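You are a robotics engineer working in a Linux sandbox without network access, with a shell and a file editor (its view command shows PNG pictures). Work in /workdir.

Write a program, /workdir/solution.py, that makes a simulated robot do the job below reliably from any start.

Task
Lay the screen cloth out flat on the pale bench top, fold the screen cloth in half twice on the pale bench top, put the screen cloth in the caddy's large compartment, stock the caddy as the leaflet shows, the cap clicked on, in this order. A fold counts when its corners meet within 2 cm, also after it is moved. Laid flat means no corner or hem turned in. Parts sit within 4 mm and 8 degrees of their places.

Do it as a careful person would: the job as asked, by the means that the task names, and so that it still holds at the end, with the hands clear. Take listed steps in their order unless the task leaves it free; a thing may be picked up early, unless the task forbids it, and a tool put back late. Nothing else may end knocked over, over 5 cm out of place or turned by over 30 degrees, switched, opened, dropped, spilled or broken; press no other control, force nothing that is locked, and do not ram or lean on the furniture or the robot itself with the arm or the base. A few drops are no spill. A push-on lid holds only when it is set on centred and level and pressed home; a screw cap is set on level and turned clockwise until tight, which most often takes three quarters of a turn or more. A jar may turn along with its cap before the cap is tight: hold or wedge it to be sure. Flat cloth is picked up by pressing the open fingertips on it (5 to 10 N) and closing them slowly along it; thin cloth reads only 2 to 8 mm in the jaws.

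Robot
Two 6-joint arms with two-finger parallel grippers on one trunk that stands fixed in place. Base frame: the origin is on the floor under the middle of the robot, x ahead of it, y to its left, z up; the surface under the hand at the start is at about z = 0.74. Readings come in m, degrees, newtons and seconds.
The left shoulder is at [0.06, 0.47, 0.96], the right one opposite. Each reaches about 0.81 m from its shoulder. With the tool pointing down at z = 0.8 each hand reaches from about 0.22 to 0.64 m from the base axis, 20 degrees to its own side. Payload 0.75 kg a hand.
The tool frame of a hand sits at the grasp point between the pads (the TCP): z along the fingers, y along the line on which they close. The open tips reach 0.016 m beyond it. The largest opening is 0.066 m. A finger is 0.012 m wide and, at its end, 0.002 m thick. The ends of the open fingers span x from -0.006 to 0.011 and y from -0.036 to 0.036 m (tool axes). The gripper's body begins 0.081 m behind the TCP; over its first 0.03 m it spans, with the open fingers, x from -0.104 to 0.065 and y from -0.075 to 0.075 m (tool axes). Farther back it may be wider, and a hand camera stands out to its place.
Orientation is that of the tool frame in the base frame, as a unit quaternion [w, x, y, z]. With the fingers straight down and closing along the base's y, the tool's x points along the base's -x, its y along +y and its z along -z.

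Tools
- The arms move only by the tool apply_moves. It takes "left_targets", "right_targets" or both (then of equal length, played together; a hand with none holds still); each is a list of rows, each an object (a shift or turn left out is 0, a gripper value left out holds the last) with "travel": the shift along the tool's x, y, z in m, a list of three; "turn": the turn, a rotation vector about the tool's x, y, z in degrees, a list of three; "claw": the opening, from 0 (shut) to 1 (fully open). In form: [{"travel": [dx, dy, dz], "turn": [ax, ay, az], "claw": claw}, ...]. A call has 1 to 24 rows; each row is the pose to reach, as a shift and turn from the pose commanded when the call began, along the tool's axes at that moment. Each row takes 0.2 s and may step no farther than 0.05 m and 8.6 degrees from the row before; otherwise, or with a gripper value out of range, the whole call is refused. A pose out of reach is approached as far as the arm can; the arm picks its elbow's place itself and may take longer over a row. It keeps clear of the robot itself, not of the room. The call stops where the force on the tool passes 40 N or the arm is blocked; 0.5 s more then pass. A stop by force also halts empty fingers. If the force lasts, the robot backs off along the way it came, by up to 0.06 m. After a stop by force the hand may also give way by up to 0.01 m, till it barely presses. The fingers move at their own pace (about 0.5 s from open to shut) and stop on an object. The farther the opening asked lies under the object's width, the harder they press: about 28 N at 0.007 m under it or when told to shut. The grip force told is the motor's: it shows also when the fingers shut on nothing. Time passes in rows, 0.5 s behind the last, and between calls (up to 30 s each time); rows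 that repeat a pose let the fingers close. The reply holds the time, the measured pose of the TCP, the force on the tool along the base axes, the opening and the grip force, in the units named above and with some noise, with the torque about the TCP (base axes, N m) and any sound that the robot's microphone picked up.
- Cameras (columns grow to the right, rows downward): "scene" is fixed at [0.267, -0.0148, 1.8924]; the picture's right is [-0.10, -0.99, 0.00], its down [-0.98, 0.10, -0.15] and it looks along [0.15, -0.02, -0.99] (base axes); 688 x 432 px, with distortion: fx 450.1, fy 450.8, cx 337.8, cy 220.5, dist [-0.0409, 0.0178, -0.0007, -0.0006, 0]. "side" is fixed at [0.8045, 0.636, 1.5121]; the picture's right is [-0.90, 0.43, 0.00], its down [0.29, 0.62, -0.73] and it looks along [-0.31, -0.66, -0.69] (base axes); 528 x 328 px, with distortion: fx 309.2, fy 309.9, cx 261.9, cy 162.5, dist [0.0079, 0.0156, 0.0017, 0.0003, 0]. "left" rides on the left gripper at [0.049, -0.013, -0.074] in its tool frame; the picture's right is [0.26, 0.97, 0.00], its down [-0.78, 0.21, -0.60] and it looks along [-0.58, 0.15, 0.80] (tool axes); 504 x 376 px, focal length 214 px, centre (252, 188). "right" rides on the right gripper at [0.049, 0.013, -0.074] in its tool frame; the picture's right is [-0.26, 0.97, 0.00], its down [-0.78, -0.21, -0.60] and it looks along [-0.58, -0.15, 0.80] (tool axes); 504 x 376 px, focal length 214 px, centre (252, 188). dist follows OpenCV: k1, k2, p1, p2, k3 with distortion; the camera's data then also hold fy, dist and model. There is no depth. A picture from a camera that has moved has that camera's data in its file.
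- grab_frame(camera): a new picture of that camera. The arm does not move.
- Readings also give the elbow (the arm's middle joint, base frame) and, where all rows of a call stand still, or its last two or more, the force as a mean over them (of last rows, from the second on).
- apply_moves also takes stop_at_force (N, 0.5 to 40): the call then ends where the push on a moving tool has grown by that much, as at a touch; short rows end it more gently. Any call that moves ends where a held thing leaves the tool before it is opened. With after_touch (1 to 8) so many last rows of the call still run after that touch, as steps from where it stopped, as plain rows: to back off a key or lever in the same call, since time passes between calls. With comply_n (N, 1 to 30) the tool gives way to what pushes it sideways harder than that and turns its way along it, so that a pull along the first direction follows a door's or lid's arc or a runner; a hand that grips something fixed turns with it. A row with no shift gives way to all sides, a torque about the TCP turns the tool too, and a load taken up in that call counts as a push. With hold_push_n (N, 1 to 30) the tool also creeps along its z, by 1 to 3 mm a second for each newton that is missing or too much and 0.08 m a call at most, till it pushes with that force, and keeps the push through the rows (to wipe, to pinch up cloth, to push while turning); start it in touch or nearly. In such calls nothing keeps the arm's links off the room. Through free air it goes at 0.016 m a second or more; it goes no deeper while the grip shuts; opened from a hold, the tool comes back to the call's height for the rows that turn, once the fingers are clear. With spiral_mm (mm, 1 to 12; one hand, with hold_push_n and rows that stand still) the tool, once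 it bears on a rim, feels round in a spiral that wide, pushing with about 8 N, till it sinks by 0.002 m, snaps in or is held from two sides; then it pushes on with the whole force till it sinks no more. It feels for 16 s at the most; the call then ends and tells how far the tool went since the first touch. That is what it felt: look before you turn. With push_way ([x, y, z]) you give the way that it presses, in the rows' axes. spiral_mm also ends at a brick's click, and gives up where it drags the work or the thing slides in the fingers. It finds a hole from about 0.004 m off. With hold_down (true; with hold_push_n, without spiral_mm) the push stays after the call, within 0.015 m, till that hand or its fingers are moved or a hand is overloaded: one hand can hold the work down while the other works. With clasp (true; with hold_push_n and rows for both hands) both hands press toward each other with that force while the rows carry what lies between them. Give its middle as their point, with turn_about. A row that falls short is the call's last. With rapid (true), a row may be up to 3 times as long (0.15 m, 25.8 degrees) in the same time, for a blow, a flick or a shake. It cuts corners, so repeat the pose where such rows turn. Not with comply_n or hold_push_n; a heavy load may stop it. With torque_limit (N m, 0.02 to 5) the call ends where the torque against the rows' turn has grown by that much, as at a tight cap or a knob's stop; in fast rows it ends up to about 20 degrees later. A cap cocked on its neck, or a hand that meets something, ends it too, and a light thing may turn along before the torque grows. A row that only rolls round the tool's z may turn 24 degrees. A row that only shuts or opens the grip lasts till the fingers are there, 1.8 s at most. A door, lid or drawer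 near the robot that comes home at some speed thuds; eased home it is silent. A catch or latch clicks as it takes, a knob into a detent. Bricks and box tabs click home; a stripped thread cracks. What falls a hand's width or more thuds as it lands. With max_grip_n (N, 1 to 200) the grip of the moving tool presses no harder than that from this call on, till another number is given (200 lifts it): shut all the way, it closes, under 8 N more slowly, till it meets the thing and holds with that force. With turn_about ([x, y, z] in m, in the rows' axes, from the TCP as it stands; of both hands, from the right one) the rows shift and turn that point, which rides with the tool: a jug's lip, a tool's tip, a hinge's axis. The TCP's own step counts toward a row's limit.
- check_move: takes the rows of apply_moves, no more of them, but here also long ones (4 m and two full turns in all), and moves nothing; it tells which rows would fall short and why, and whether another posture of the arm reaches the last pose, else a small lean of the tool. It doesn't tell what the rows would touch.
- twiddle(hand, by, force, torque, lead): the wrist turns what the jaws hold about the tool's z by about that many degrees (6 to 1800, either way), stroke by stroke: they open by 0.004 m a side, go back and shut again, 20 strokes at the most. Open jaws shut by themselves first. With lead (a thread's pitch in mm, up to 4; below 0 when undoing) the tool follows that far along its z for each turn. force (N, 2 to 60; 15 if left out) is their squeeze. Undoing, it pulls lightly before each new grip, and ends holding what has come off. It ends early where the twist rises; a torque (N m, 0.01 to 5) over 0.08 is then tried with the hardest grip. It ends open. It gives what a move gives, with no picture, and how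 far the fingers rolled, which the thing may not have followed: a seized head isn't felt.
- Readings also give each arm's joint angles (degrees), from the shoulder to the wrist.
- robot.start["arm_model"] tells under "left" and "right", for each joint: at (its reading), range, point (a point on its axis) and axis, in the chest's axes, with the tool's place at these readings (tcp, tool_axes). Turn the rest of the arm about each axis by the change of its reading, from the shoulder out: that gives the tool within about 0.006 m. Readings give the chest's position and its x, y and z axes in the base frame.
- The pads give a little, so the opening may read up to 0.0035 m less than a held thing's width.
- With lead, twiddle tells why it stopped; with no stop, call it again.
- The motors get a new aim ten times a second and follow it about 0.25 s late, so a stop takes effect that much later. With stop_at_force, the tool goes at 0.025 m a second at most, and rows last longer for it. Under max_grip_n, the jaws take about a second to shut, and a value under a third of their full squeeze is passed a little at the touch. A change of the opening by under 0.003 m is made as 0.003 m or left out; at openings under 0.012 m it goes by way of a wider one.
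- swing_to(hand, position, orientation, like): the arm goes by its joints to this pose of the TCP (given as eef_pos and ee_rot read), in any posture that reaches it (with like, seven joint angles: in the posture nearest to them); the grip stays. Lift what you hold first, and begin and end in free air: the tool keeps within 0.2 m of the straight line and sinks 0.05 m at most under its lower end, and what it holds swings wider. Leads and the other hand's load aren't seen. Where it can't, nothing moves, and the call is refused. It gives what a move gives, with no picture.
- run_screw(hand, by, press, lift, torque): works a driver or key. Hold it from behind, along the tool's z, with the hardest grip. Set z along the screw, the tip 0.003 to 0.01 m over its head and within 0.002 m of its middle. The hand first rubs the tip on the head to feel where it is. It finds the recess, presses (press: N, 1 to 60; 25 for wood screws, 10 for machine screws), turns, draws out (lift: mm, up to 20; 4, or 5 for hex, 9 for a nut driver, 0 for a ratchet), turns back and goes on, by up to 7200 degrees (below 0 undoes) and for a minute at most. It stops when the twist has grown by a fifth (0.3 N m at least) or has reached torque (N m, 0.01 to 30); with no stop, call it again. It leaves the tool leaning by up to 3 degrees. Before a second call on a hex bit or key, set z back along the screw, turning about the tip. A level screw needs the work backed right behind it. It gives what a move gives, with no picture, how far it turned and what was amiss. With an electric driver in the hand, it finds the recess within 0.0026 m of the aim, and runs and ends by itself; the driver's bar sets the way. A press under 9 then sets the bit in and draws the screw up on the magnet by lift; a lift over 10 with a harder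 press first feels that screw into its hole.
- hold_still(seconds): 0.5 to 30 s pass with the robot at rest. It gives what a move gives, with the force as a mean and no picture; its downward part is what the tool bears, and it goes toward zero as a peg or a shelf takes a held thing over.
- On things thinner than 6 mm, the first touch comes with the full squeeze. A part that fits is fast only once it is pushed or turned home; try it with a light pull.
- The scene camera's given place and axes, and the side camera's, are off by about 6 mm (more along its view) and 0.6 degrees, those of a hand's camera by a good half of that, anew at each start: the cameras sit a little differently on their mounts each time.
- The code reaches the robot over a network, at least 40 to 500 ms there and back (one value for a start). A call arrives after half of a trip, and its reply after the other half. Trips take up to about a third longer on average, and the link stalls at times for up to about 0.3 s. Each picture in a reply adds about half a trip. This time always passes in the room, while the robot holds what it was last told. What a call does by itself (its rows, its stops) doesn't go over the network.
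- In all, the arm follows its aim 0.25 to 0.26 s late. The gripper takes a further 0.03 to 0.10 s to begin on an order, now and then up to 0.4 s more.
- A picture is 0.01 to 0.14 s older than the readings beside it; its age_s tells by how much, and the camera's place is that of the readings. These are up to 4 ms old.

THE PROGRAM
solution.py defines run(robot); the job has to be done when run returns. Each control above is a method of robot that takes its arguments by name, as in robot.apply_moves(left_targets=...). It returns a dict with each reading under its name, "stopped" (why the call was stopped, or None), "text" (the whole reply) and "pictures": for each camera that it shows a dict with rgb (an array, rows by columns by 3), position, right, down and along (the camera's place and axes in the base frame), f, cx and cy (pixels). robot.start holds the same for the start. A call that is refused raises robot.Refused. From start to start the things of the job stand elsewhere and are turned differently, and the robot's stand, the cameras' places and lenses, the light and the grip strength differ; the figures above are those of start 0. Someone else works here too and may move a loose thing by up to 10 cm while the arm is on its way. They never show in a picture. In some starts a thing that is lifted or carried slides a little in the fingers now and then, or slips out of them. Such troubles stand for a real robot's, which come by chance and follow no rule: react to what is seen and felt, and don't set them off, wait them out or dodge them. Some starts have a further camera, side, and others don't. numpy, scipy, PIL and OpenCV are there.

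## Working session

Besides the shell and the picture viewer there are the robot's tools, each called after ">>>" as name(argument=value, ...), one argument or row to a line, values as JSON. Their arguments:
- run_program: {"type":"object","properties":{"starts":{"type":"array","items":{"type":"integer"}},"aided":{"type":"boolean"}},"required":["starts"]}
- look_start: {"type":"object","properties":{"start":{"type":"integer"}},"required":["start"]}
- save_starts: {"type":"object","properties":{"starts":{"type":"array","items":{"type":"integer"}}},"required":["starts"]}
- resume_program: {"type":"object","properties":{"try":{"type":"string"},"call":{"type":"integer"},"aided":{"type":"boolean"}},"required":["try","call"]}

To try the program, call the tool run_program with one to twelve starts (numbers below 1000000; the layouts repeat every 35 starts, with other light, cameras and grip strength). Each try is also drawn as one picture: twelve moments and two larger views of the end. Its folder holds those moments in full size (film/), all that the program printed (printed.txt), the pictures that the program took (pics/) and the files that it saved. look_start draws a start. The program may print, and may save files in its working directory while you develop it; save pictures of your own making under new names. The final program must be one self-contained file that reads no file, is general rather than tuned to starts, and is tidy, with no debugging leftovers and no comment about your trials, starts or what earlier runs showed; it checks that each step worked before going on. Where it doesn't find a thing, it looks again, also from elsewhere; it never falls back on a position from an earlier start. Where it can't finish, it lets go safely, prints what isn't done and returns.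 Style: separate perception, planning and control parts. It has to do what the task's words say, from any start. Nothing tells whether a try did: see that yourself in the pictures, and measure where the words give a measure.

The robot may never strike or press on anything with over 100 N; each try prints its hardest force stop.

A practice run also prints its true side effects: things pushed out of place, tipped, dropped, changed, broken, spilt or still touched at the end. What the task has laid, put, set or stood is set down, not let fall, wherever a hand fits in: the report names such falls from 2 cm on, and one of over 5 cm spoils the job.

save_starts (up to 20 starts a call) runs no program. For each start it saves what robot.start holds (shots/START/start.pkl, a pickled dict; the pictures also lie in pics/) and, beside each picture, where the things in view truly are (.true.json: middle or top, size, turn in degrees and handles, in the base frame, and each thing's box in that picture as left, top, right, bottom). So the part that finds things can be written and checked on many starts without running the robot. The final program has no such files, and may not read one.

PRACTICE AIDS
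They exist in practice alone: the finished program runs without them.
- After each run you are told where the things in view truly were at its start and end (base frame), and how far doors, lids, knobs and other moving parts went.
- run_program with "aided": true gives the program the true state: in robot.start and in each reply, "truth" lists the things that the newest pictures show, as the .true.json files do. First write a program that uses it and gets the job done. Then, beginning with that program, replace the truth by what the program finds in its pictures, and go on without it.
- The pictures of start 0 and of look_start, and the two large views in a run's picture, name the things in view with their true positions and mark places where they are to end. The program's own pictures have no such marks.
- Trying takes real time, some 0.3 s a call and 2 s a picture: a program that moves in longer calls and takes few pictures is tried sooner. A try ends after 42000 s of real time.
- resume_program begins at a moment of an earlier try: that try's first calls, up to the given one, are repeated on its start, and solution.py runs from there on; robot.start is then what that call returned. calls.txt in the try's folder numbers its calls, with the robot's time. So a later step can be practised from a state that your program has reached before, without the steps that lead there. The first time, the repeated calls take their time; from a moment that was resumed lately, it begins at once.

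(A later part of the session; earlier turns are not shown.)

```bash
cd /workdir/dev; cat ../src/24_bench.py; ls ../runs/067_*/st2* ; grep -h "CHECKPOINT st2" ../runs/067_start{39,42,48,49,52}/log.txt
```

```text
# ======================================================================================
# Perception: the caddy's sockets, and what is known of the bench
# ======================================================================================

BENCH_WIDTH, WIDTH_IN_USE = 1.24, 1.06      # leads lie along the right end
LINING = 0.004                    # the floors of the tray and the caddy lie this high above the bench
TRAY = Solid(np.zeros(2), BENCH_Z + 0.018, half=(0.04, 0.125))
CADDY = Solid(np.zeros(2), BENCH_Z + 0.036, half=(0.14, 0.106))
COMPARTMENT = Solid(np.array([-0.036, 0.0]), BENCH_Z + LINING, half=(0.1, 0.101))
SOCKETS = {     # from left to right as the leaflet has them: place in the caddy, height and middle radius of the rim
    BOTTLE: ((0.103, 0.0762), 0.0357, 0.021), BRUSH: ((0.103, 0.0282), 0.0357, 0.0103),
    TUBE: ((0.103, -0.0148), 0.0357, 0.0155), BULB: ((0.103, -0.072), 0.0252, 0.0175)}
TRUNK = [Solid(np.zeros(2), 0.843, half=(0.16, 0.284)), Solid(np.zeros(2), 0.808, half=(0.189, 0.5)),
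         *(Solid(SHOULDER[side][:2], 0.885, 0.121) for side in SIDES)]      # what the arms keep clear of by themselves
COLLAR = 0.103                    # the height on the bottle of the collar over which the cap goes
CAP_SEAT = 0.0925                 # the height on the bottle of the cap's lower edge when it is on


def rim_points(caddy, part, wider=0.0):
    place, height, radius = SOCKETS[part]
    circle = np.array([direction(angle) for angle in range(0, 360, 8)])
    return at_height(caddy.place(place) + (radius + wider) * circle, BENCH_Z + height + caddy.top - CADDY.top)


def rim_in_view(view, caddy, part):
    """Which points of a socket's rim the picture shows."""
    pixels = view.project(rim_points(caddy, part))
    return view.inside(pixels, 3) & (sample(view.hidden, pixels) == 0)


def fit_sockets(view, caddy, part, empty):
    """The caddy moved to where the empty sockets' rims shine, one of them best; and how clearly that one shows.
    Where several rims are in view, their spacing also tells how far below the camera they are."""
    shade, middle = np.log(blur(view.rgb.mean(2), 0.6) + 4), rim_points(caddy, part).mean(0)
    slope = (middle - view.pose.place)[:2] / (middle - view.pose.place)[2]

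    def moved(x, y, rise=0.0, turn=0.0):
        place = middle[:2] + [x, y] + rise * slope + rot_z(turn)[:2, :2] @ (caddy.middle - middle[:2])
        return replace(caddy, middle=place, top=caddy.top + rise, yaw=caddy.yaw + turn)

    def shine(box, which):
        hole, inner, outer, beside = (sample(shade, view.project(rim_points(box, which, wider)))
                                      for wider in (-0.0022, -0.0008, 0.0008, 0.0022))
        steps = (inner - hole).clip(-0.1, 0.3) + (outer - beside).clip(-0.1, 0.3)
        return (steps * rim_in_view(view, box, which)).mean()

    all_shine = lambda x: sum(shine(moved(*x), which) for which in [part, *empty])
    fit = max(itertools.product(np.arange(-0.015, 0.0151, 0.0015), repeat=2), key=all_shine)
    fit = climb(lambda x: shine(moved(*x), part), fit, [0.001, 0.001])
    if sum(rim_in_view(view, moved(*fit), which).mean() > 0.6 for which in empty) > 1:
        rises = np.arange(-0.006, 0.0061, 0.002) + CADDY.top - caddy.top
        fit = climb(all_shine, max(([*fit, rise, turn] for rise in rises for turn in (-1, 0, 1)), key=all_shine), [0.0005, 0.0005, 0.001, 0.5])
    return moved(*fit), shine(moved(*fit), part)


class Bench:
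    """What is known of the bench top and the things on it."""

    def __init__(self, scene):
        self.corner = find_bench_corner(scene)
        self.tray = self.caddy = self.cloth = None
        self.fold_faces = None                              # the direction from the cloth's middle to its last fold
        self.berth = 0.045                                  # how far the parts are kept from the cloth
        self.loose, self.seated = {}, []
        self.failed = {part: [] for part in PARTS}          # the ways to handle each part that have not worked
        self.update(scene)

    def place(self, back, right):
        """The point so far behind the bench's front edge and so far from its left edge."""
        return self.corner + [back, -right]

    def floor_at(self, places):
        """The height on which a part would rest; 0 off the part of the bench that is in use."""
        places = np.asarray(places)[..., :2]
        in_use = (abs(places - self.place(0.23, WIDTH_IN_USE / 2)) < [0.23, WIDTH_IN_USE / 2]).all(-1)
        lined = sum(box.beside(places) < 0 for box in (self.tray, self.caddy) if box)
        return in_use * (BENCH_Z + LINING * lined)

    def compartment(self):
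        return replace(COMPARTMENT, middle=self.caddy.place(COMPARTMENT.middle), yaw=self.caddy.yaw)

    def seat(self, part):
        """The part in its place in the caddy."""
        foot = at_height(self.caddy.place(SOCKETS[BOTTLE if part is CAP else part][0]), BENCH_Z + LINING + self.caddy.top - CADDY.top)
        return Sighting(part, foot + (part is CAP) * CAP_SEAT * UP, UP)

    def without_seated(self, view, but=None):
        for part in self.seated:
            view = view if part is but else hide(view, self.seat(part), margin=4)
        return view

    def in_seat(self, view, part):
        """The part, if a picture from close by shows it in its place."""
        seat = self.seat(part)
        seen = fit_seated(self.without_seated(view, but=part) if part is not CAP else view, seat, CADDY.top)
        log('in_seat', part.name, mm(seen.middle - seat.middle), 'tilt %.1f score %.2f' % (seen.tilt, seen.score), true_part(RIG[0], part))  #D
        shot(view, 'seat', seen.pieces())  #D
        return seen if seen.score > 0.42 and length(seen.middle - seat.middle) < 0.007 and seen.tilt < 7 else None

    def work_area(self, margin=0.0):
        """The part of the bench that the work on the cloth needs."""
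        return Solid(self.place(0.25, 0.68), 0, margin, (0.3, 0.34))

    def in_the_way(self):
        """The loose parts that stand in the work area or by the cloth."""
        near_cloth = lambda sighting: self.cloth is not None and self.cloth.depth(sighting.balls()).max() > -self.berth
        return [part for part, sighting in self.loose.items() if (part is not BRUSH or not self.tray.beside(sighting.foot) < 0)
                and (self.work_area().beside(sighting.middle) < 0 or near_cloth(sighting))]

    def note_caddy(self, caddy):
        self.caddy = replace(caddy, yaw=wrap(caddy.yaw, 180))

    def update_boxes(self, view, only_missing=False):
        """Look for the caddy and the tray. The slim brush is too faint from afar, but its ring is on the tray."""
        tray, caddy = find_box(view, TRAY, "tray", self.floor_at), find_box(view, CADDY, "grey", self.floor_at)
        is_news = lambda seen, known: seen and (not known or not only_missing and length(seen.middle - known.middle) > 0.012)
        if is_news(caddy, self.caddy):
            self.note_caddy(caddy)
        if is_news(tray, self.tray):
            if not self.tray or BRUSH in self.loose and length(self.loose[BRUSH].foot[:2] - self.tray.middle) < 0.02:
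                self.loose[BRUSH] = resting(BRUSH, tray.middle, BENCH_Z + LINING)
            self.tray = tray

    def update(self, scene):
        """Take in a picture of the scene camera."""
        self.update_boxes(scene)
        self.scene = scene  #D
        self.cloth = see_cloth(scene, self.floor_at)
        wanted = [part for part in PARTS if part is not BRUSH and part not in self.seated]
        self.loose.update(find_parts(self.without_seated(scene), self.floor_at, wanted, self.loose, least=0.2))

    def update_from_hand(self, view, part):
        """Look for a part in a picture of a hand's camera."""
        wanted = [other for other in ([BOTTLE] if part is CAP else []) + [part] if other not in self.seated]
        found = find_parts(self.without_seated(view), self.floor_at, wanted, self.loose, least=0.33)
        for q, f in found.items(): log('hand sees', q.name, mm(f.foot), 'tilt %.0f col %.2f crisp %.2f' % (f.tilt, f.score, crispness(view, f, 2)), true_part(RIG[0], q))  #D
        self.loose.update(found)
        return found.get(part)

    def fixtures(self):
        """The robot's trunk, the leaflet that leans away at the back, the wall on the right, and the leads."""
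        back = [Solid(self.place(depth + 0.3, BENCH_WIDTH / 2), BENCH_Z + top, half=(0.3, BENCH_WIDTH / 2))
                for depth, top in ((0.475, 0.07), (0.51, 0.15), (0.55, 0.3))]
        return TRUNK + back + [Solid(self.place(0.3, BENCH_WIDTH + 0.3), 2.0, half=(1.0, 0.3)),
                               Solid(self.place(0.45, 1.15), BENCH_Z + 0.012, half=(0.21, 0.07))]

    def caddy_solids(self):
        caddy = self.caddy
        return caddy.hollow(BENCH_Z + LINING) + [Solid(caddy.place((0.0655, 0)), caddy.top, 0.0015, (0, caddy.half[1]), caddy.yaw)] + [
            Solid(caddy.place(place), BENCH_Z + height, radius + 0.001) for place, height, radius in SOCKETS.values()]

    def standing(self, without=()):
        sightings = [sighting for sighting in (*self.loose.values(), *map(self.seat, self.seated)) if sighting.part not in without]
        return [solid for sighting in sightings for solid in sighting.solids()]

    def solids(self, without=()):
        return self.fixtures() + self.tray.hollow(BENCH_Z + LINING) + self.caddy_solids() + self.standing(without)
../runs/067_start38/st2_1024.pkl
../runs/067_start38/st2_407.pkl
../runs/067_start39/st2_362.pkl
../runs/067_start39/st2_894.pkl
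../runs/067_start42/st2_334.pkl
../runs/067_start42/st2_596.pkl
../runs/067_start42/st2_979.pkl
../runs/067_start48/st2_263.pkl
../runs/067_start48/st2_657.pkl
../runs/067_start49/st2_263.pkl
../runs/067_start49/st2_603.pkl
../runs/067_start52/st2_187.pkl
../runs/067_start52/st2_416.pkl
../runs/067_start54/st2_429.pkl
../runs/067_start54/st2_649.pkl
../runs/067_start57/st2_600.pkl
../runs/067_start57/st2_912.pkl
[362 t810] CHECKPOINT st2_362 real 1173
[894 t2048] CHECKPOINT st2_894 real 3068
[334 t779] CHECKPOINT st2_334 real 1122
[596 t1392] CHECKPOINT st2_596 real 2009
[979 t2297] CHECKPOINT st2_979 real 3467
[263 t548] CHECKPOINT st2_263 real 893
[657 t1429] CHECKPOINT st2_657 real 2064
[263 t592] CHECKPOINT st2_263 real 907
[603 t1414] CHECKPOINT st2_603 real 2079
[187 t443] CHECKPOINT st2_187 real 606
[416 t1018] CHECKPOINT st2_416 real 1456
```

```bash
cd /workdir/dev; cat > x2.py <<'E'
@dataclass
class Scoop:
    place: np.ndarray       # where the fingertips meet
    way: float
    roll: float
    flip: int
    tilt: float = 0.0
    def key(self, place, height, turn=0.0, share=1.0):
        return [*place, BENCH_Z + height, self.way + turn + 90 * self.flip, self.tilt, -self.roll * self.flip * share]
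    def closing(self, errors):
        return hand_path(errors, [self.key(self.place + out * direction(self.way), max(0.003 + up, 0.007)) for out, up in np.outer(SCOOP_WIDTHS / 2, direction(self.roll))])
    def possible(self, errors, solids):
        path = self.closing(errors)
        return (path is not None and abs(path[0].axes[2, 0]) < 0.06 + abs(np.radians(self.tilt)) and clearance(hand_balls(path[0], 0.05), solids) > 0.002
                and reach_left(errors, path[0].shifted(UP * 0.14)) > 1)
def side_ends(cloth, way):
    frame = cloth.frame()
    k = max(range(4), key=lambda k: (frame[k] + frame[k - 1]) @ way)
    return frame[k - 1], frame[k]     # anticlockwise: seen from outside, left to right
def plan_side_hang(errors, bench, faces, inset=0.02, deep=0.022):
    a, b = side_ends(bench.cloth, faces); along = unit(b - a); out = heading(along) - 90; solids = bench.solids()
    ends = [p + bench.cloth.depth(p)[0] * direction(out) - deep * direction(out) for p in (a + inset * along, b - inset * along)]
    opts = sorted(itertools.product((45, 40, 35), range(0, 50, 5), range(0, 50, 5), (1, -1), (1, -1)), key=lambda o: (45 - o[0]) * 4 + np.hypot(o[1], o[2]))
    ok = {}
    for roll, fl, fr, sl, sr in opts:
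        g = {'left': Scoop(ends[0], out - fl, roll, sl), 'right': Scoop(ends[1], out + fr, roll, sr)}
        for s in SIDES:
            k = (s, g[s].way, roll, g[s].flip)
            if k not in ok: ok[k] = g[s].possible(errors[s], solids) and g[s].closing(errors[s])
        c = {s: ok[(s, g[s].way, roll, g[s].flip)] for s in SIDES}
        if not all(c.values()) or paths_apart({s: p[::10] for s, p in c.items()}) < 0.012: continue
        hang = 0.147 - deep; mid, bar, gap = np.mean(ends, 0), heading(ends[1] - ends[0]), length(ends[1] - ends[0])
        trail = Trail(drawing_out(hang), sheet_shape(gap + 0.02, hang), ways_about(170, range(150, 191, 10)), (bench.corner[0] + 0.08, max(bench.caddy.middle[1] + 0.37, -0.04)))
        for cost, end, way in trail.sites(bench, SIDES, gap)[:12]:
            keys = [[*mid, 0.007, bar, gap, 1], [*mid, 0.05, bar, gap, 1], [*(mid - 0.04 * direction(out)), hang + 0.04, bar, gap + 0.004, V['up']]]
            keys += [[*(end - back * direction(way)), h, wrap(way, 180) - 90, gap + 0.004, V['up'] if h > 0.1 else 1] for back, h in trail.steps]
            rows = filled_in(keys)
            paths = {s: hand_path(errors[s], [g[s].key(bar_tip(s, r)[:2], r[2], r[3] - bar, r[5]) for r in rows]) for s in SIDES}
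            if None not in paths.values() and paths_clear({s: [*p, p[-1], slipped_out(p[-1])] for s, p in paths.items()}, solids):
                log('side hang', roll, fl, fr, sl, sr, mm(ends), mm(end), way); return c, paths, way
E
cat > a40.py <<'E'
from a23 import *
import lib
lib.V={'up':1}; lib.log=print
exec(open('x2.py').read(),lib.__dict__)
for f in ['52/c236_f6','39/c411_f18','42/c649_f36','48/c704_f40','49/c650_f31','42/c380_f19']:
    b,V,d=loadc('/workdir/runs/067_start%s.pkl'%f); t=time.time(); print(f,b.corner)
    p=lib.plan_side_hang(ERR,b,direction(170)); print(p is not None,'%.1f'%(time.time()-t))
E
python3 a40.py
```

```text
52/c236_f6 [0.244 0.536]
side hang 35 35 15 -1 1 [[342, 2], [351, -100]] [339, -12] 180
True 1.1
39/c411_f18 [0.194 0.486]
False 0.3
42/c649_f36 [0.202 0.534]
False 0.3
48/c704_f40 [0.24  0.442]
side hang 40 45 0 -1 1 [[442, 43], [387, -68]] [347, -130] 180
True 6.2
49/c650_f31 [0.244 0.48 ]
False 0.3
42/c380_f19 [0.202 0.534]
False 0.3
```

```bash
cd /workdir/dev; cat > a41.py <<'E'
from a23 import *
import lib
lib.V={'up':1}
exec(open('x2.py').read(),lib.__dict__)
S=lib.Scoop
b,V,d=loadc('/workdir/runs/067_start52/c236_f6.pkl'); solids=b.fixtures()
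def best(mid,out,gap=0.107):
    al=direction(out+90); ends=[mid-gap/2*al,mid+gap/2*al]; ok={}
    if ends[0][1]<ends[1][1]-0.05: return None
    for roll, fl, fr, sl, sr in sorted(itertools.product((45,), range(-10, 50, 10), range(-10, 50, 10), (1, -1), (1, -1)), key=lambda o: np.hypot(o[1], o[2])):
        g={'left':S(ends[0],out-fl,roll,sl),'right':S(ends[1],out+fr,roll,sr)}
        for s in SIDES:
            k=(s,g[s].way,roll,g[s].flip)
            if k not in ok: ok[k]=g[s].possible(ERR[s],solids) and g[s].closing(ERR[s])
        c={s:ok[(s,g[s].way,roll,g[s].flip)] for s in SIDES}
        if all(c.values()) and paths_apart({s:p[::10] for s,p in c.items()})>0.01: return fl,fr,sl,sr
for out in (150,165,180,195,210):
    print(out)
    for x in (0.32,0.36,0.40,0.45,0.5): print('  ',x,[best(np.array([x,y]),out) for y in (0.05,-0.02,-0.1,-0.18)])
E
python3 a41.py
```

```text
150
   0.32 [None, None, None, None]
   0.36 [None, None, None, None]
   0.4 [(40, 0, -1, 1), (0, 40, -1, -1), (10, 20, -1, 1), (10, 20, -1, 1)]
   0.45 [(30, 30, -1, -1), (30, 0, -1, 1), (0, 40, -1, -1), None]
   0.5 [(30, 30, -1, -1), (30, 30, -1, -1), (30, 0, -1, 1), None]
165
   0.32 [None, None, None, None]
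   0.36 [None, None, None, None]
   0.4 [None, (20, 10, -1, 1), (10, 20, -1, 1), (20, 10, -1, 1)]
   0.45 [None, (10, 40, -1, -1), (20, 30, -1, -1), (30, 0, -1, 1)]
   0.5 [(0, 40, -1, 1), (0, 40, -1, 1), (20, 30, -1, -1), None]
180
   0.32 [None, None, None, None]
   0.36 [(0, 40, -1, 1), None, (30, 0, -1, 1), (40, 0, 1, 1)]
   0.4 [(-10, 40, -1, 1), None, (30, 0, -1, 1), (40, 0, 1, 1)]
   0.45 [None, None, None, (40, -10, 1, 1)]
   0.5 [(20, 20, -1, 1), (20, 20, -1, 1), None, None]
195
   0.32 [None, None, None, None]
   0.36 [None, None, None, None]
   0.4 [(10, 20, -1, 1), None, None, None]
   0.45 [(30, 20, 1, 1), (40, 10, 1, 1), None, None]
   0.5 [(40, 0, 1, 1), (30, 0, -1, 1), (40, 0, 1, 1), None]
210
   0.32 [None, None, None, None]
   0.36 [None, None, None, None]
   0.4 [(30, 0, -1, 1), (0, 40, -1, 1), (20, 40, 1, 1), None]
   0.45 [(0, 40, -1, 1), (40, 0, 1, 1), (30, 30, 1, 1), None]
   0.5 [(0, 30, -1, 1), (30, 30, 1, 1), (30, 20, 1, 1), None]
```

```bash
cd /workdir/dev; cat > t13.py <<'E'
V={'up':1}
def tr(tag):
    C=tc()*1000; rig=RIG[0]; log(tag,np.round(C-[0,0,740]).astype(int).tolist(),'max %.0f xy %.0f'%(length(C[:,None]-C[None]).max(),length((C[:,None]-C[None])[...,:2]).max()),'top',TRUTH['screen cloth']['top_z'],'w',[a.width for a in rig.arms.values()],'tips',[mm(a.pose.tip) for a in rig.arms.values()])
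def see(rig,tag,cams=('side',)):
    for c in cams:
        try: shot(rig.look(c),tag+'_'+c)
        except rig.robot.Refused: shot(rig.look('scene'),tag+'_scene')
    tr(tag)
def scoops(rig,closing):
    rig.travel({s:p[0].shifted(UP*0.14) for s,p in closing.items()},openings={s:SCOOP_WIDTHS[0] for s in closing})
    rig.glide({s:p[0].shifted(UP*0.017) for s,p in closing.items()})
    rig.play({s:[p[0].shifted(UP*h) for h in (0.009,0.004,0.001,0)]+p+p[-1:]*2 for s,p in closing.items()},{s:np.r_[[SCOOP_WIDTHS[0]]*4,SCOOP_WIDTHS] for s in closing})
def drag_to(rig,bench,place,way):
    real=bench.compartment; bench.compartment=lambda:replace(real(),middle=np.array(place),yaw=way+90)
    draw_by_spine(rig,bench,[(0.03,0.045,45),(0,0.013,45)]); bench.compartment=real; bench.fold_faces=direction(way); look_at_cloth(rig,bench); tr('dragged')
def side_hang(rig,bench,faces):
    c,paths,way=needed(plan_side_hang(rig.errors,bench,direction(faces)))
    scoops(rig,c); see(rig,'scooped',SIDES)
    k=int(np.argmax([p.tip[2] for p in paths['left']]))+1
    follow(rig,{s:p[:k] for s,p in paths.items()}); see(rig,'hang',('side','left','right'))
    follow(rig,{s:p[k:] for s,p in paths.items()}); see(rig,'laid',('left',))
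    slip_out(rig,SIDES); look_at_cloth(rig,bench); tr('RESULT'); return way
def run(robot):
    rig=begin(robot,'067_start52/st2_187.pkl')
    try:
        bench=Bench(rig.look('scene',2)); bench.fold_faces=rig.extra['faces']
        steps, grip, paths, way = needed(plan_second_fold(rig.errors, bench))
        crease(rig,'right',steps); join_in(rig,'left',grip); follow(rig,paths); slip_out(rig,SIDES); bench.fold_faces=direction(way); look_at_cloth(rig,bench); tr('F2')
        drag_to(rig,bench,(0.445,-0.16),-105); checkpoint(rig,'q')
        side_hang(rig,bench,165)
    except Exception: log(traceback.format_exc())
    log('real',time.time()-T0)
E
sed -i 's/(bench.corner\[0\] + 0.08, max(bench.caddy.middle\[1\] + 0.37, -0.04))/(0.40,-0.08)/; s/ways_about(170, range(150, 191, 10))/ways_about(162, range(150, 171, 6))/' x2.py; python3 build.py dbg.py x2.py t13.py
```

```text
(no output)
```

>>> resume_program(
  try="067_start52",
  call=187,
  aided=true,
)

```text
start 52: the program ran to its end; ended at 585 s after 58 calls; force stops 0; side effects: none; picture: runs/068_start52/film.png
truly, at the start (base frame, m): screen cloth middle [0.498, 0.191, 0.757], its own corners [[0.613, 0.16, 0.756], [0.559, 0.209, 0.741], [0.435, 0.287, 0.746], [0.409, 0.077, 0.749]], 30% lying open; pale bench top top [0.645, -0.09, 0.74], turned 90.0 degrees; caddy's large compartment top [0.464, -0.385, 0.744], turned -90.0 degrees; screen cleaner middle [0.488, 0.049, 0.799], turned 48.0 degrees; dusting brush middle [0.33, 0.235, 0.8], turned -90.0 degrees; swab tube middle [0.362, 0.051, 0.785], turned 152.0 degrees; air bulb middle [0.431, 0.303, 0.801], turned -142.0 degrees; pump cap middle [0.274, 0.293, 0.755], turned -122.0 degrees; supplies tray middle [0.33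, 0.23, 0.749], turned -90.0 degrees
truly, at the end (base frame, m): screen cloth middle [0.441, -0.1, 0.744], its own corners [[0.508, -0.025, 0.75], [0.504, -0.021, 0.749], [0.496, -0.019, 0.742], [0.501, -0.031, 0.741]], 27% lying open; pale bench top top [0.645, -0.09, 0.74], turned 90.0 degrees; caddy's large compartment top [0.464, -0.385, 0.744], turned -90.0 degrees; screen cleaner middle [0.549, 0.464, 0.799], turned 93.0 degrees; dusting brush middle [0.33, 0.235, 0.8], turned -90.0 degrees; swab tube middle [0.488, 0.365, 0.785], turned -162.0 degrees; air bulb middle [0.427, 0.465, 0.801], turned -112.0 degrees; pump cap middle [0.274, 0.293, 0.755], turned -122.0 degrees; supplies tray middle [0.33, 0.23, 0.749], turned -90.0 degrees
```

```bash
cd /workdir/dev; grep -v "site\|area\|corners" ../runs/068_start52/log.txt | cut -c1-250; H=0.15 python3 z.py 4 '068_start52/c*' '068_start52/s*_scooped*' '068_start52/s*_hang*' '068_start52/s*_laid*'
```

```text
[189 t443] tipped right 45
[189 t443] tipped left 5
[189 t443] F2 plan [327.2, -59.0] -17 [27, -8] [[344.7, -77.5], [458.3, -95.5]] -99
[195 t464] pinched {'right': ([342.5, -63.8], -17, -8, 0.0031, [2.0, 0.5, 1.8], 4, 0)}
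[197 t466] hold [0.0031]
[200 t473] ridge right [353.0, -67.1] 0.008 0.0037
[204 t481] ridge right [364.4, -70.7] 0.012 0.0037
[208 t493] ridge right [386.4, -77.5] 0.012 0.0031
[212 t501] ridge right [408.3, -84.4] 0.012 0.0041
[216 t509] ridge right [430.3, -91.3] 0.012 0.0041
[220 t516] ridge right [452.2, -98.2] 0.014 0.0041
[224 t529] ridge left [346.3, -65.0] 0.016 0.0078
[233 t549] F2 [[473, 20, 23], [469, 26, 19], [463, 26, 8], [464, -6, 12]] max 33 xy 32 top 0.763 w [0.032, 0.032] tips [[68.3, 232.7, 1024.4], [68.0, -233.1, 1024.6]]
[233 t549] carry plan [389.9, -120.0] -95 40
[236 t565] hold [0.0041]
[244 t580] dragged [[508, -25, 10], [504, -21, 9], [496, -19, 2], [501, -31, 1]] max 16 xy 13 top 0.758 w [0.032, 0.032] tips [[68.1, 232.9, 1024.3], [69.2, -233.1, 1024.9]]
[245 t584] CHECKPOINT q real 646
[245 t584] Traceback (most recent call last):
  File "solution.py", line 3494, in run
    side_hang(rig,bench,165)
    ~~~~~~~~~^^^^^^^^^^^^^^^
  File "solution.py", line 3481, in side_hang
    c,paths,way=needed(plan_side_hang(rig.errors,bench,direction(faces)))
                ~~~~~~^^^^^^^^^^^^^^^^^^^^^^^^^^^^^^^^^^^^^^^^^^^^^^^^^^^
  File "solution.py", line 3042, in needed
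    raise Mishap("the hands have no way to do that with the cloth")
<run_path>.Mishap: the hands have no way to do that with the cloth

[245 t584] real 651.0999264717102Traceback (most recent call last):
  File "/workdir/dev/z.py", line 15, in <module>
    im=zoomed(f) if f.endswith('.pkl') else np.array(Image.open(f).convert('RGB'))
                                                     ~~~~~~~~~~^^^
    raise UnidentifiedImageError(msg)
PIL.UnidentifiedImageError: cannot identify image file '/workdir/runs/068_start52/calls.txt'
```

View /workdir/view/a.png

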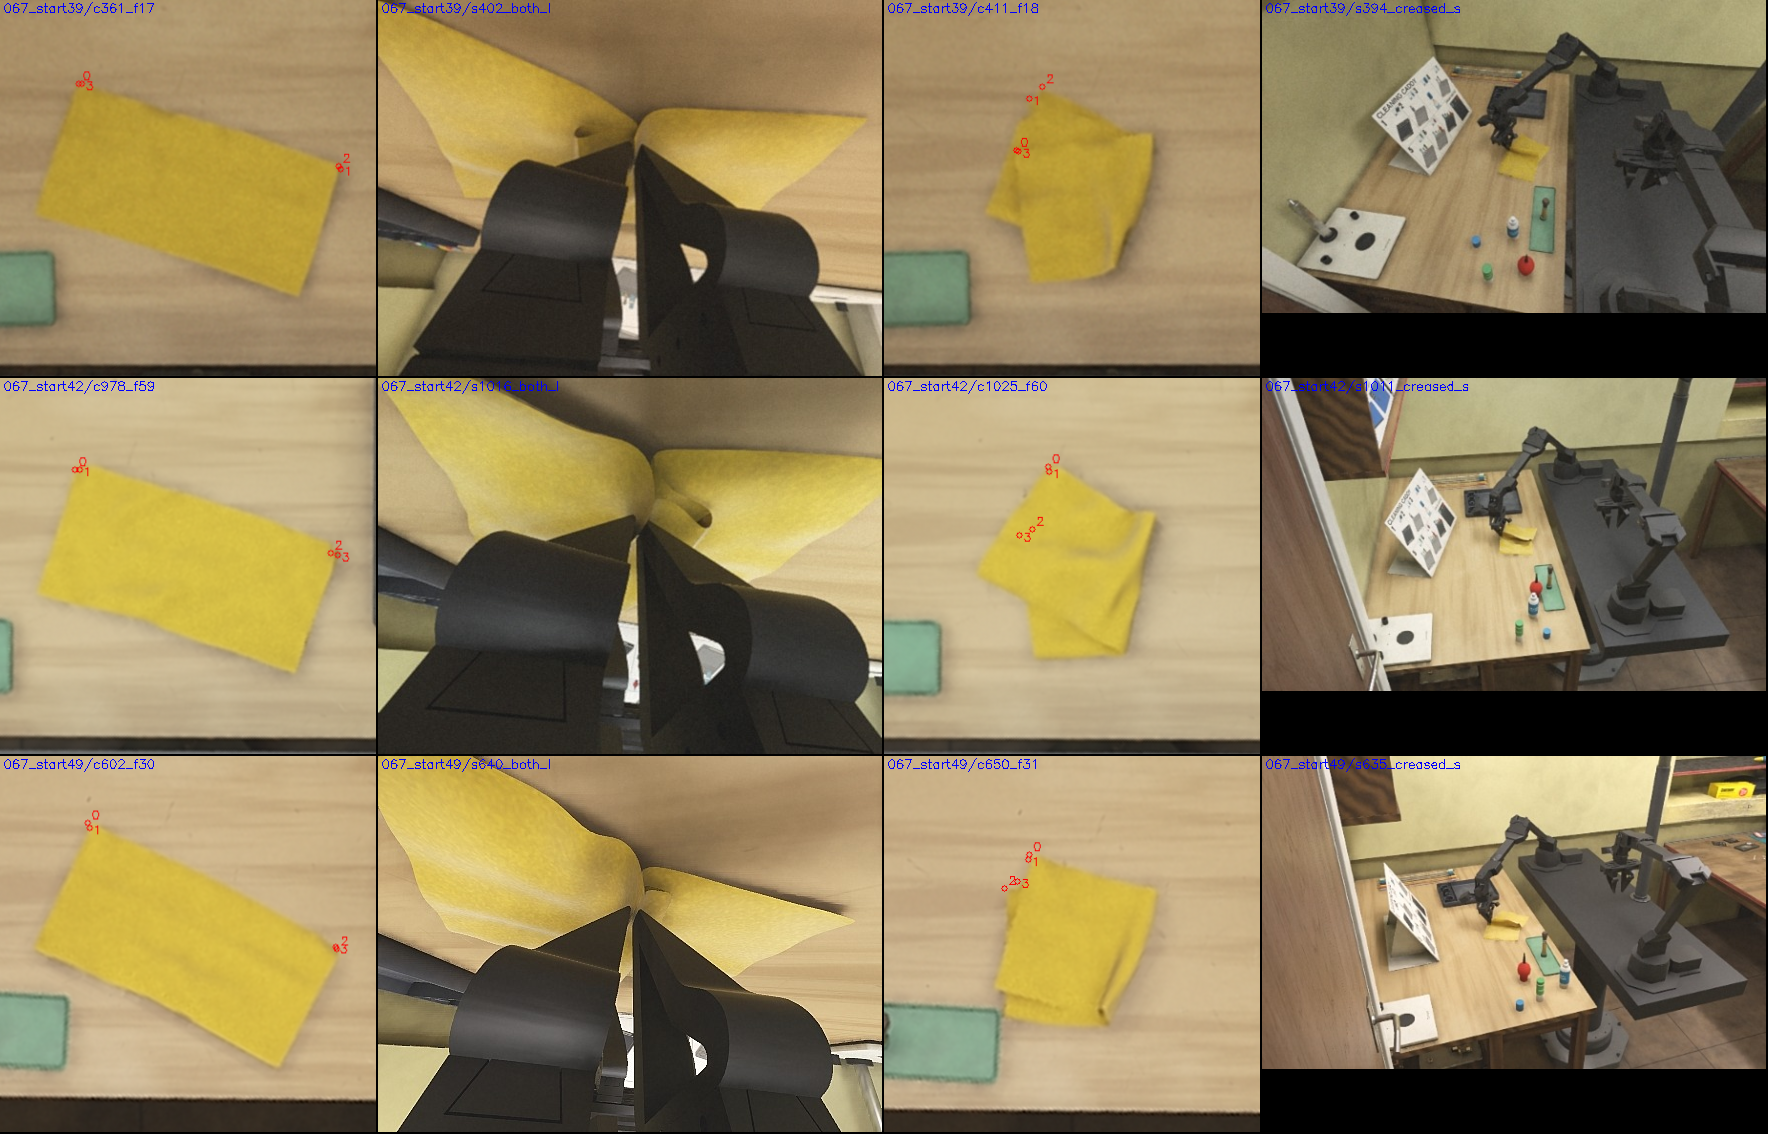

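```bash
cd /workdir/dev; cat > a42.py <<'E'
from a23 import *
import lib
lib.V={'up':1}
exec(open('x2.py').read(),lib.__dict__)
S=lib.Scoop
np.set_printoptions(precision=0,suppress=True)
b,V,d=loadc(sorted(glob.glob('/workdir/runs/068_start52/c2*.pkl'))[-1]); solids=b.solids()
a,c=lib.side_ends(b.cloth,direction(165)); al=unit(c-a); out=heading(al)-90; print(lib.mm(a),lib.mm(c),out)
ends=[a+0.02*al-0.022*direction(out),c-0.02*al-0.022*direction(out)]
P={}
for s,e,sg in zip(SIDES,ends,(-1,1)):
    for f in (0,20,40):
        for fl in (1,-1):
            g=S(e,out+sg*f,45,fl); k=g.key(e,0.007); p=Pose.with_tip(np.array(k[:3]),hand_axes(k[3],k[4])@rot_x(k[5])); P[s,f,fl]=p
            print(s,f,fl,ERR[s].motor_angles(p),'%.0f'%reach_left(ERR[s],p),'%.3f'%length(p.point([0,0,-HAND])-SHOULDER[s]),g.possible(ERR[s],solids))
for a in [k for k in P if k[0]=='left']: print(a,[int(1000*arms_apart({'left':P[a],'right':P[k]})) for k in P if k[0]=='right'])
E
python3 a42.py
```

```text
[348, -32] [374, -177] -170.13381428604728
left 0 1 [ 73.  67.  48. -49.  68.  14.] 1 0.575 True
left 0 -1 [  73.   65.   52.  -50.   67. -165.] 3 0.568 False
left 20 1 [ 72.  56.  71. -60.  46.  13.] 12 0.524 True
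left 20 -1 [  71.   55.   74.  -61.   45. -166.] 2 0.518 False
left 40 1 [ 68.  49.  85. -76.  27.  13.] 15 0.484 True
left 40 -1 [  67.   49.   87.  -78.   26. -166.] 2 0.479 True
right 0 1 [  58.   34.  122. -106.   33. -123.] 14 0.345 False
right 0 -1 [  58.   35.  121. -104.   33.   55.] 16 0.350 True
right 20 1 [  50.   32.  128. -148.   27. -104.] -28 0.317 False
right 20 -1 [  51.   32.  128. -146.   27.   74.] -26 0.320 False
right 40 1 [ 40.  32. 129. 164.  26. -83.] -44 0.314 False
right 40 -1 [ 41.  32. 129. 166.  26.  96.] -46 0.313 False
('left', 0, 1) [-36, -38, -36, -42, -25, -31]
('left', 0, -1) [-25, -36, -1, -10, 25, 19]
('left', 20, 1) [-10, -42, -3, -50, 18, -19]
('left', 20, -1) [-1, -36, 22, -3, 49, 38]
('left', 40, 1) [19, -31, 38, -19, 61, 20]
('left', 40, -1) [25, -25, 49, 18, 66, 61]
```

```bash
cd /workdir/dev; cat a36.py | head -30; python3 a36.py 2 055 066 | cut -c1-200; python3 a36.py 3 055 066 067 | cut -c1-200; H=0.13 python3 z.py 4 '068_start52/c2*.pkl' '067_start52/c236*' '067_start48/c704*'
```

```text
# outline figures of folded states against true gaps
from a23 import *
import re
def states(runs,name):
    for r in runs:
        for d in sorted(glob.glob('/workdir/runs/%s_start*'%r)):
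            tag=None
            for l in open(d+'/log.txt'):
                m=re.match(r'\[(\d+) t\d+\] (f\d+) area',l)
                if m: tag='c%03d_%s.pkl'%(int(m[1]),m[2])
                if re.search('STEP %s (T|F)'%name,l): yield d+'/'+tag
I=lambda a:np.round(1000*np.asarray(a)).astype(int)
if __name__=='__main__':
  k=int(sys.argv[1]); name=['lay the cloth out flat','fold it in half','fold it in half again','put it in the caddy'][k]
  rows=[]
  for f in states(sys.argv[2:],name):
    b,V,d=loadc(f); o=b.cloth; C=np.array(d['truth']['screen cloth']['own_corners']); g=np.sort(length(C[:,None]-C[None])[np.triu_indices(4,1)]); g2=np.sort(length(C[:,None,:2]-C[None,:,:2])[np.triu_indices(4,1)])
    F=o.frame(); s=length(F-np.roll(F,1,0)); c=o.full_corners(); s2=length(c-np.roll(c,1,0)); j=[0,1,5,5][k]
    rows.append((g[j],'%-16s gap %3d xy %3d'%(f.split('/')[-2].replace('_start','/')+'@'+f.split('/')[-1][1:4],I(g[j]),I(g2[j])),'box',I(o.box()),'frame',I(np.sort(s)),'full',I(np.sort(s2)),'diag',I(np.sort(length(c[:2]-c[2:]))),'miss',I(-o.depth(c).min()),'bulge',I(o.sides()[1].max()),'sh %.3f'%(o.share*[1,2,4,4][k])))
  for r in sorted(rows,key=lambda r:r[0]): print(*r[1:])
066/23@539       gap  14 xy  12 box [155 156] frame [144 148 157 158] full [143 146 156 156] diag [212 213] miss 8 bulge 10 sh 1.049
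066/27@348       gap  14 xy  13 box [152 154] frame [145 146 153 153] full [146 147 154 154] diag [211 214] miss 11 bulge 8 sh 1.027
055/2@329        gap  24 xy  23 box [151 152] frame [146 148 149 150] full [147 148 148 150] diag [205 215] miss 8 bulge 5 sh 1.011
066/26@532       gap  24 xy  12 box [150 155] frame [146 147 148 156] full [144 147 149 155] diag [210 211] miss 9 bulge 10 sh 1.019
066/32@403       gap  29 xy  28 box [152 153] frame [147 147 151 152] full [147 148 151 152] diag [209 213] miss 9 bulge 9 sh 1.025
055/18@409       gap  30 xy  30 box [149 159] frame [145 146 152 160] full [144 146 153 159] diag [205 221] miss 13 bulge 8 sh 1.023
055/20@257       gap  30 xy  30 box [153 156] frame [144 145 154 156] full [143 147 155 155] diag [206 219] miss 16 bulge 11 sh 1.023
055/11@361       gap  33 xy  33 box [158 171] frame [152 156 158 168] full [144 148 159 167] diag [216 221] miss 20 bulge 24 sh 1.102
055/0@344        gap  37 xy  37 box [149 159] frame [145 146 148 161] full [145 147 149 161] diag [206 219] miss 14 bulge 9 sh 1.028
066/25@334       gap  37 xy  37 box [148 171] frame [146 149 152 169] full [144 148 154 168] diag [216 218] miss 10 bulge 9 sh 1.072
055/16@443       gap  38 xy  38 box [150 170] frame [144 147 150 174] full [144 145 148 178] diag [215 219] miss 17 bulge 19 sh 1.066
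055/15@305       gap  39 xy  38 box [157 161] frame [146 147 155 158] full [145 147 154 157] diag [211 215] miss 14 bulge 16 sh 1.047
055/9@318        gap  65 xy  65 box [151 180] frame [147 148 165 181] full [148 148 161 181] diag [218 234] miss 24 bulge 20 sh 1.153
066/34@582       gap 188 xy 188 box [207 220] frame [130 159 215 255] full [125 152 187 215] diag [229 245] miss 6 bulge 36 sh 1.428
067/42@401       gap   7 xy   7 box [148 149] frame [145 145 147 149] full [145 145 148 150] diag [207 209] miss 6 bulge 5 sh 0.990
055/2@339        gap   8 xy   8 box [151 152] frame [148 149 150 151] full [147 149 150 151] diag [208 213] miss 7 bulge 6 sh 1.025
066/27@360       gap  11 xy   8 box [151 154] frame [145 147 151 154] full [146 147 152 155] diag [210 214] miss 7 bulge 5 sh 1.024
067/38@470       gap  11 xy   8 box [149 151] frame [147 147 148 148] full [145 146 147 148] diag [205 210] miss 7 bulge 6 sh 0.999
066/23@550       gap  13 xy  10 box [151 153] frame [146 148 150 154] full [144 145 149 152] diag [209 209] miss 5 bulge 6 sh 1.021
055/15@316       gap  16 xy  16 box [152 157] frame [143 147 154 156] full [143 146 154 156] diag [209 215] miss 11 bulge 10 sh 1.033
055/18@420       gap  16 xy  12 box [149 154] frame [143 147 150 154] full [143 147 151 154] diag [210 211] miss 10 bulge 8 sh 1.012
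066/32@414       gap  17 xy   6 box [150 151] frame [147 148 149 151] full [148 148 149 153] diag [208 214] miss 6 bulge 5 sh 1.017
055/20@267       gap  19 xy  19 box [151 160] frame [144 148 152 164] full [145 147 155 164] diag [214 218] miss 12 bulge 8 sh 1.050
066/26@543       gap  20 xy  10 box [151 151] frame [143 148 150 150] full [144 146 149 150] diag [207 209] miss 8 bulge 7 sh 0.997
067/49@332       gap  22 xy  14 box [150 153] frame [145 150 150 151] full [145 149 150 150] diag [210 210] miss 6 bulge 5 sh 1.022
055/0@355        gap  26 xy  26 box [147 160] frame [143 147 149 162] full [142 148 149 163] diag [207 219] miss 13 bulge 8 sh 1.031
055/11@371       gap  31 xy  31 box [158 170] frame [153 155 159 171] full [146 152 159 169] diag [217 226] miss 20 bulge 22 sh 1.131
055/16@454       gap  34 xy  33 box [151 170] frame [141 147 151 174] full [141 147 153 177] diag [215 221] miss 11 bulge 10 sh 1.069
066/25@346       gap  34 xy  30 box [148 169] frame [142 150 164 164] full [140 149 159 168] diag [209 227] miss 19 bulge 13 sh 1.067
055/9@329        gap  50 xy  46 box [155 169] frame [146 154 162 171] full [145 153 161 169] diag [218 227] miss 9 bulge 8 sh 1.130
```

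```bash
cd /workdir/runs; for r in 050_start10 053_start19 056_start20; do echo "=== $r"; awk '/^def run\(robot\)/{n=NR} {a[NR]=$0} END{for(i=n+2;i<=NR;i++)print a[i]}' $r/solution.py | cut -c1-200 | head -9; cut -c1-170 $r/log.txt | grep 'corners\|TR' | head -12; done; grep -c "STEP\|inch" 051_*/log.txt 054_*/log.txt | tr '\n' ' '; for r in 027 028 029; do echo == $r; grep "corners" ${r}_start0/printed.txt | cut -c1-12,115-200 | tail -4; done
```

```text
=== 050_start10
    try:
        bench=Bench(rig.look('scene',2)); bench.fold_faces=rig.extra['towards']; done=[1,2]
        put_cloth_away(rig,bench,done)
    except Exception: log(traceback.format_exc())
    log('real',time.time()-T0)
[379 t868] f0 corners [[484, 27, 742], [485, -271, 744], [481, -274, 745], [482, 24, 741]] gaps [298, 301, 4, 5, 295, 298] open 0.53 top 0.753 
[401 t921] f1 corners [[443, -63, 748], [452, -79, 745], [449, -67, 742], [444, -62, 742]] gaps [19, 9, 6, 13, 19, 7] open 0.26 top 0.758 
[413 t954] f2 corners [[535, -348, 752], [529, -354, 745], [537, -349, 746], [534, -345, 746]] gaps [11, 6, 7, 9, 10, 5] open 0.26 top 0.761 
=== 053_start19
    try:
        bench=Bench(rig.look('scene',2)); bench.fold_faces=rig.extra['faces']; clog('half'); order=layer_order()
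        fold_again(rig,bench); look_at_cloth(rig,bench); layers(bench,order)
        put_in_caddy(rig,bench); look_at_cloth(rig,bench); layers(bench,order)
    except Exception: log(traceback.format_exc())
    log('real',time.time()-T0)
[194 t385] half corners [[429, -312, 742], [431, -16, 743], [425, -13, 741], [424, -309, 741]] gaps [296, 299, 6, 7, 293, 296] open 0.51 top 0.754 
[211 t422] f2 corners [[490, -111, 741], [457, -93, 745], [460, -88, 743], [469, -94, 741]] gaps [38, 38, 27, 6, 13, 11] open 0.26 top 0.789 
[216 t431] f0 corners [[490, -111, 741], [457, -92, 746], [460, -88, 743], [469, -93, 741]] gaps [38, 38, 28, 6, 13, 10] open 0.28 top 0.768 
[227 t458] f1 corners [[551, -426, 745], [536, -440, 749], [527, -410, 749], [534, -416, 746]] gaps [21, 29, 20, 31, 24, 10] open 0.27 top 0.779 
=== 056_start20
    rig=begin(robot,glob.glob('/workdir/runs/055_start%d/st2_*.pkl'%START)[0][14:])
    try:
        log(RUN,START,V); bench=Bench(rig.look('scene',2)); bench.fold_faces=rig.extra['faces']; second(rig,bench)
    except Exception: log(traceback.format_exc())
    log('real',time.time()-T0)
[221 t436] TR g0 u [-137 -141  146  138] v [106 107 112 107] z [8 8 1 3] tipz 21 max 287 top 36 gath o 9 i 3 w [0.0317, 0.0035]
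[224 t440] TR g1 over u [-138 -142  146  138] v [78 79 83 79] z [7 7 1 3] tipz 16 max 288 top 31 gath o 9 i 3 w [0.0317, 0.0346]
[226 t443] TR g1 shut u [-137 -142  144  136] v [74 78 84 79] z [7 8 1 3] tipz 17 max 287 top 31 gath o 11 i 4 w [0.0317, 0.0026]
[228 t444] TR g1 lift u [-129 -136  143  135] v [73 77 82 77] z [7 8 1 3] tipz 22 max 279 top 36 gath o 15 i 8 w [0.0317, 0.0029]
[231 t448] TR g2 over u [-130 -137  143  134] v [46 51 55 50] z [7 8 1 3] tipz 17 max 280 top 36 gath o 15 i 7 w [0.0317, 0.0349]
[233 t451] TR g2 shut u [-129 -135  136  128] v [45 48 52 49] z [7 8 1 3] tipz 18 max 271 top 38 gath o 19 i 12 w [0.0317, 0.0029]
[235 t453] TR g2 lift u [-125 -130  136  127] v [45 48 51 46] z [7 7 1 3] tipz 20 max 267 top 40 gath o 21 i 14 w [0.0317, 0.0029]
[238 t455] TR g3 over u [-127 -132  135  126] v [18 21 24 20] z [7 7 1 3] tipz 17 max 267 top 42 gath o 21 i 14 w [0.0317, 0.0346]
[240 t458] TR g3 shut u [-123 -127  120  115] v [26 23 29 24] z [5 7 1 3] tipz 16 max 247 top 44 gath o 28 i 23 w [0.0317, 0.0029]
[242 t460] TR g3 lift u [-114 -120  121  116] v [32 28 29 24] z [5 8 1 3] tipz 22 max 241 top 46 gath o 32 i 26 w [0.0317, 0.0029]
[245 t463] TR g4 over u [-115 -120  122  116] v [ 4  1  2 -3] z [5 8 1 3] tipz 16 max 242 top 43 gath o 32 i 26 w [0.0317, 0.0349]
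[247 t466] TR g4 shut u [-115 -121  116  112] v [5 0 7 2] z [6 8 1 3] tipz 15 max 237 top 44 gath o 34 i 29 w [0.0317, 0.0035]
051_start0/log.txt:21 051_start12/log.txt:14 051_start18/log.txt:64 051_start19/log.txt:31 051_start2/log.txt:70 051_start21/log.txt:14 051_start27/log.txt:67 051_start3/log.txt:86 051_start4/log.txt:14 051_start5/log.txt:33 051_start6/log.txt:24 051_start7/log.txt:14 054_start1/log.txt:16 054_start10/log.txt:15 054_start14/log.txt:12 054_start17/log.txt:14 054_start19/log.txt:13 054_start22/log.txt:10 054_start24/log.txt:10 054_start29/log.txt:6 054_start3/log.txt:14 054_start33/log.txt:10 054_start4/log.txt:13 054_start7/log.txt:14 == 027
over corners[39.0, 42.0, 23.0, 9.0, 55.0, 57.0]
open corners4.0, 24.0, 24.0, 12.0, 29.0, 36.0]
area 0.0208764], [0.296, -0.12, 0.744], [0.456, -0.128, 0.753], [0.439, 0.02, 0.764]], 'top_z': 0.
q corners [[.0, 23.0, 24.0, 11.0, 29.0, 36.0]
== 028
hang corners[30.0, 25.0, 11.0, 6.0, 23.0, 17.0]
laid corners[23.0, 18.0, 13.0, 6.0, 17.0, 11.0]
area 0.02174.744], [0.478, -0.128, 0.741], [0.515, 0.016, 0.747], [0.389, 0.057, 0.745]], 'top_z':
q corners [[1.0, 17.0, 13.0, 6.0, 17.0, 11.0]
== 029
area 0.00430906], [0.035, -0.302, 0.887], [0.138, -0.275, 0.943], [0.091, -0.143, 0.934]], 'top_z'
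```

View /workdir/view/a.png

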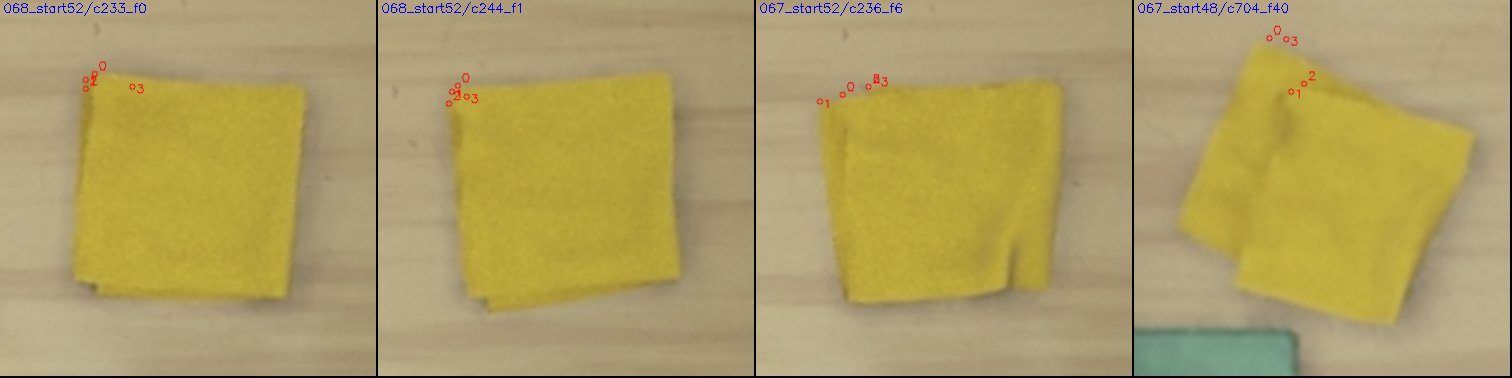

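```bash
cd /workdir/dev; cat > x3.py <<'E'
ORD=[None]; REF=[None]
def setup(bench):
    closed,inw=bench.cloth.side_facing(bench.fold_faces); REF[0]=(closed,inw); rt=direction(heading(inw)-90)
    C=tc(); r=np.argsort(C[:,:2]@rt); R=sorted(r[2:],key=lambda i:C[i,2]); L=sorted(r[:2],key=lambda i:C[i,2]); ORD[0]=[R[1],R[0],L[0],L[1]]
def tr(tag):
    C=tc()[ORD[0]]*1000; rig=RIG[0]; m,n=REF[0]; I=lambda a:np.round(a).astype(int)
    log('TR',tag,'u',I((C[:,:2]-1000*m)@direction(heading(n)-90)),'v',I((C[:,:2]-1000*m)@n),'z',I(C[:,2]-740),'max %.0f xy %.0f'%(length(C[:,None]-C[None]).max(),length((C[:,None]-C[None])[...,:2]).max()),'top',TRUTH['screen cloth']['top_z'],'w',[a.width for a in rig.arms.values()])
def see(rig,tag,cams=('side',)):
    for c in cams:
        try: shot(rig.look(c),tag+'_'+c)
        except rig.robot.Refused: shot(rig.look('scene'),tag+'_scene')
    tr(tag)
def drag_to(rig,bench,place,way,stations):
    real=bench.compartment; bench.compartment=lambda:replace(real(),middle=np.array(place),yaw=way+90)
    draw_by_spine(rig,bench,stations); bench.compartment=real; bench.fold_faces=direction(way); look_at_cloth(rig,bench); layers(bench,ORD[0])
E
cat > t13.py <<'E'
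V=dict(D=0.024,at=0.010,b=0.009)
def run(robot):
    rig=begin(robot,'067_start52/st2_187.pkl')
    try:
        bench=Bench(rig.look('scene',2)); bench.fold_faces=rig.extra['faces']; setup(bench); tr('start'); E=rig.errors; log(V)
        closed, opposite = (bench.cloth.side_facing(sign * bench.fold_faces)[0] for sign in (1, -1)); inward = unit(opposite - closed)
        opposite=opposite+bench.cloth.depth(opposite)[0]*inward
        near = bench.corner[0] + 0.18, max(bench.caddy.middle[1] + 0.29, -0.08)
        trail = Trail(drawing_out(FOLD_HANG), sheet_shape(0.125, 0.135), ways_about(-100, range(-131, -90, 8)), near)
        for grips in itertools.islice(spine_grips(E, bench, (closed + 0.016 * inward, opposite-V['b']*inward)), 0, 12, 3):
            if lay := plan_hang_and_lay(E, bench, grips, 0.035, trail, [g.tilt for g in grips.values()], 0.002): break
        grips={s:replace(g,opening=0.042) for s,g in grips.items()}; log(grips)
        g=replace(grips['right'],place=opposite-V['at']*inward)
        come_down(rig,{'right':g},(0.014,0.009,0.005,0.003)); see(rig,'down',['right'])
        sweep(rig,{'right':replace(g,place=g.place-V['D']*inward).above(0.003)},g.opening); see(rig,'back',['right'])
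        rig.withdraw('right')
        pinch(rig,grips); see(rig,'both',['right','side'])
        paths,way=lay; k=int(np.argmax([p.tip[2] for p in paths['left']]))+1
        follow(rig,{s:p[:k] for s,p in paths.items()}); see(rig,'hang',('side',))
        follow(rig,{s:p[k:] for s,p in paths.items()}); slip_out(rig,SIDES); bench.fold_faces=direction(way); look_at_cloth(rig,bench); layers(bench,ORD[0])
        drag_to(rig,bench,(0.445,-0.2),-95,[(0.09,0.08,45),(0.03,0.045,45),(0,0.013,45)])
    except Exception: log(traceback.format_exc())
    log('real',time.time()-T0)
E
python3 build.py dbg.py x3.py t13.py; cat > r.sh <<'E'
d=$(ls -d /workdir/runs/[0-9]* | tail -1); grep -v "site\|area\|corners\|tipped\|plan" $d/log.txt | cut -c1-${1:-210}; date
E
```

```text
(no output)
```

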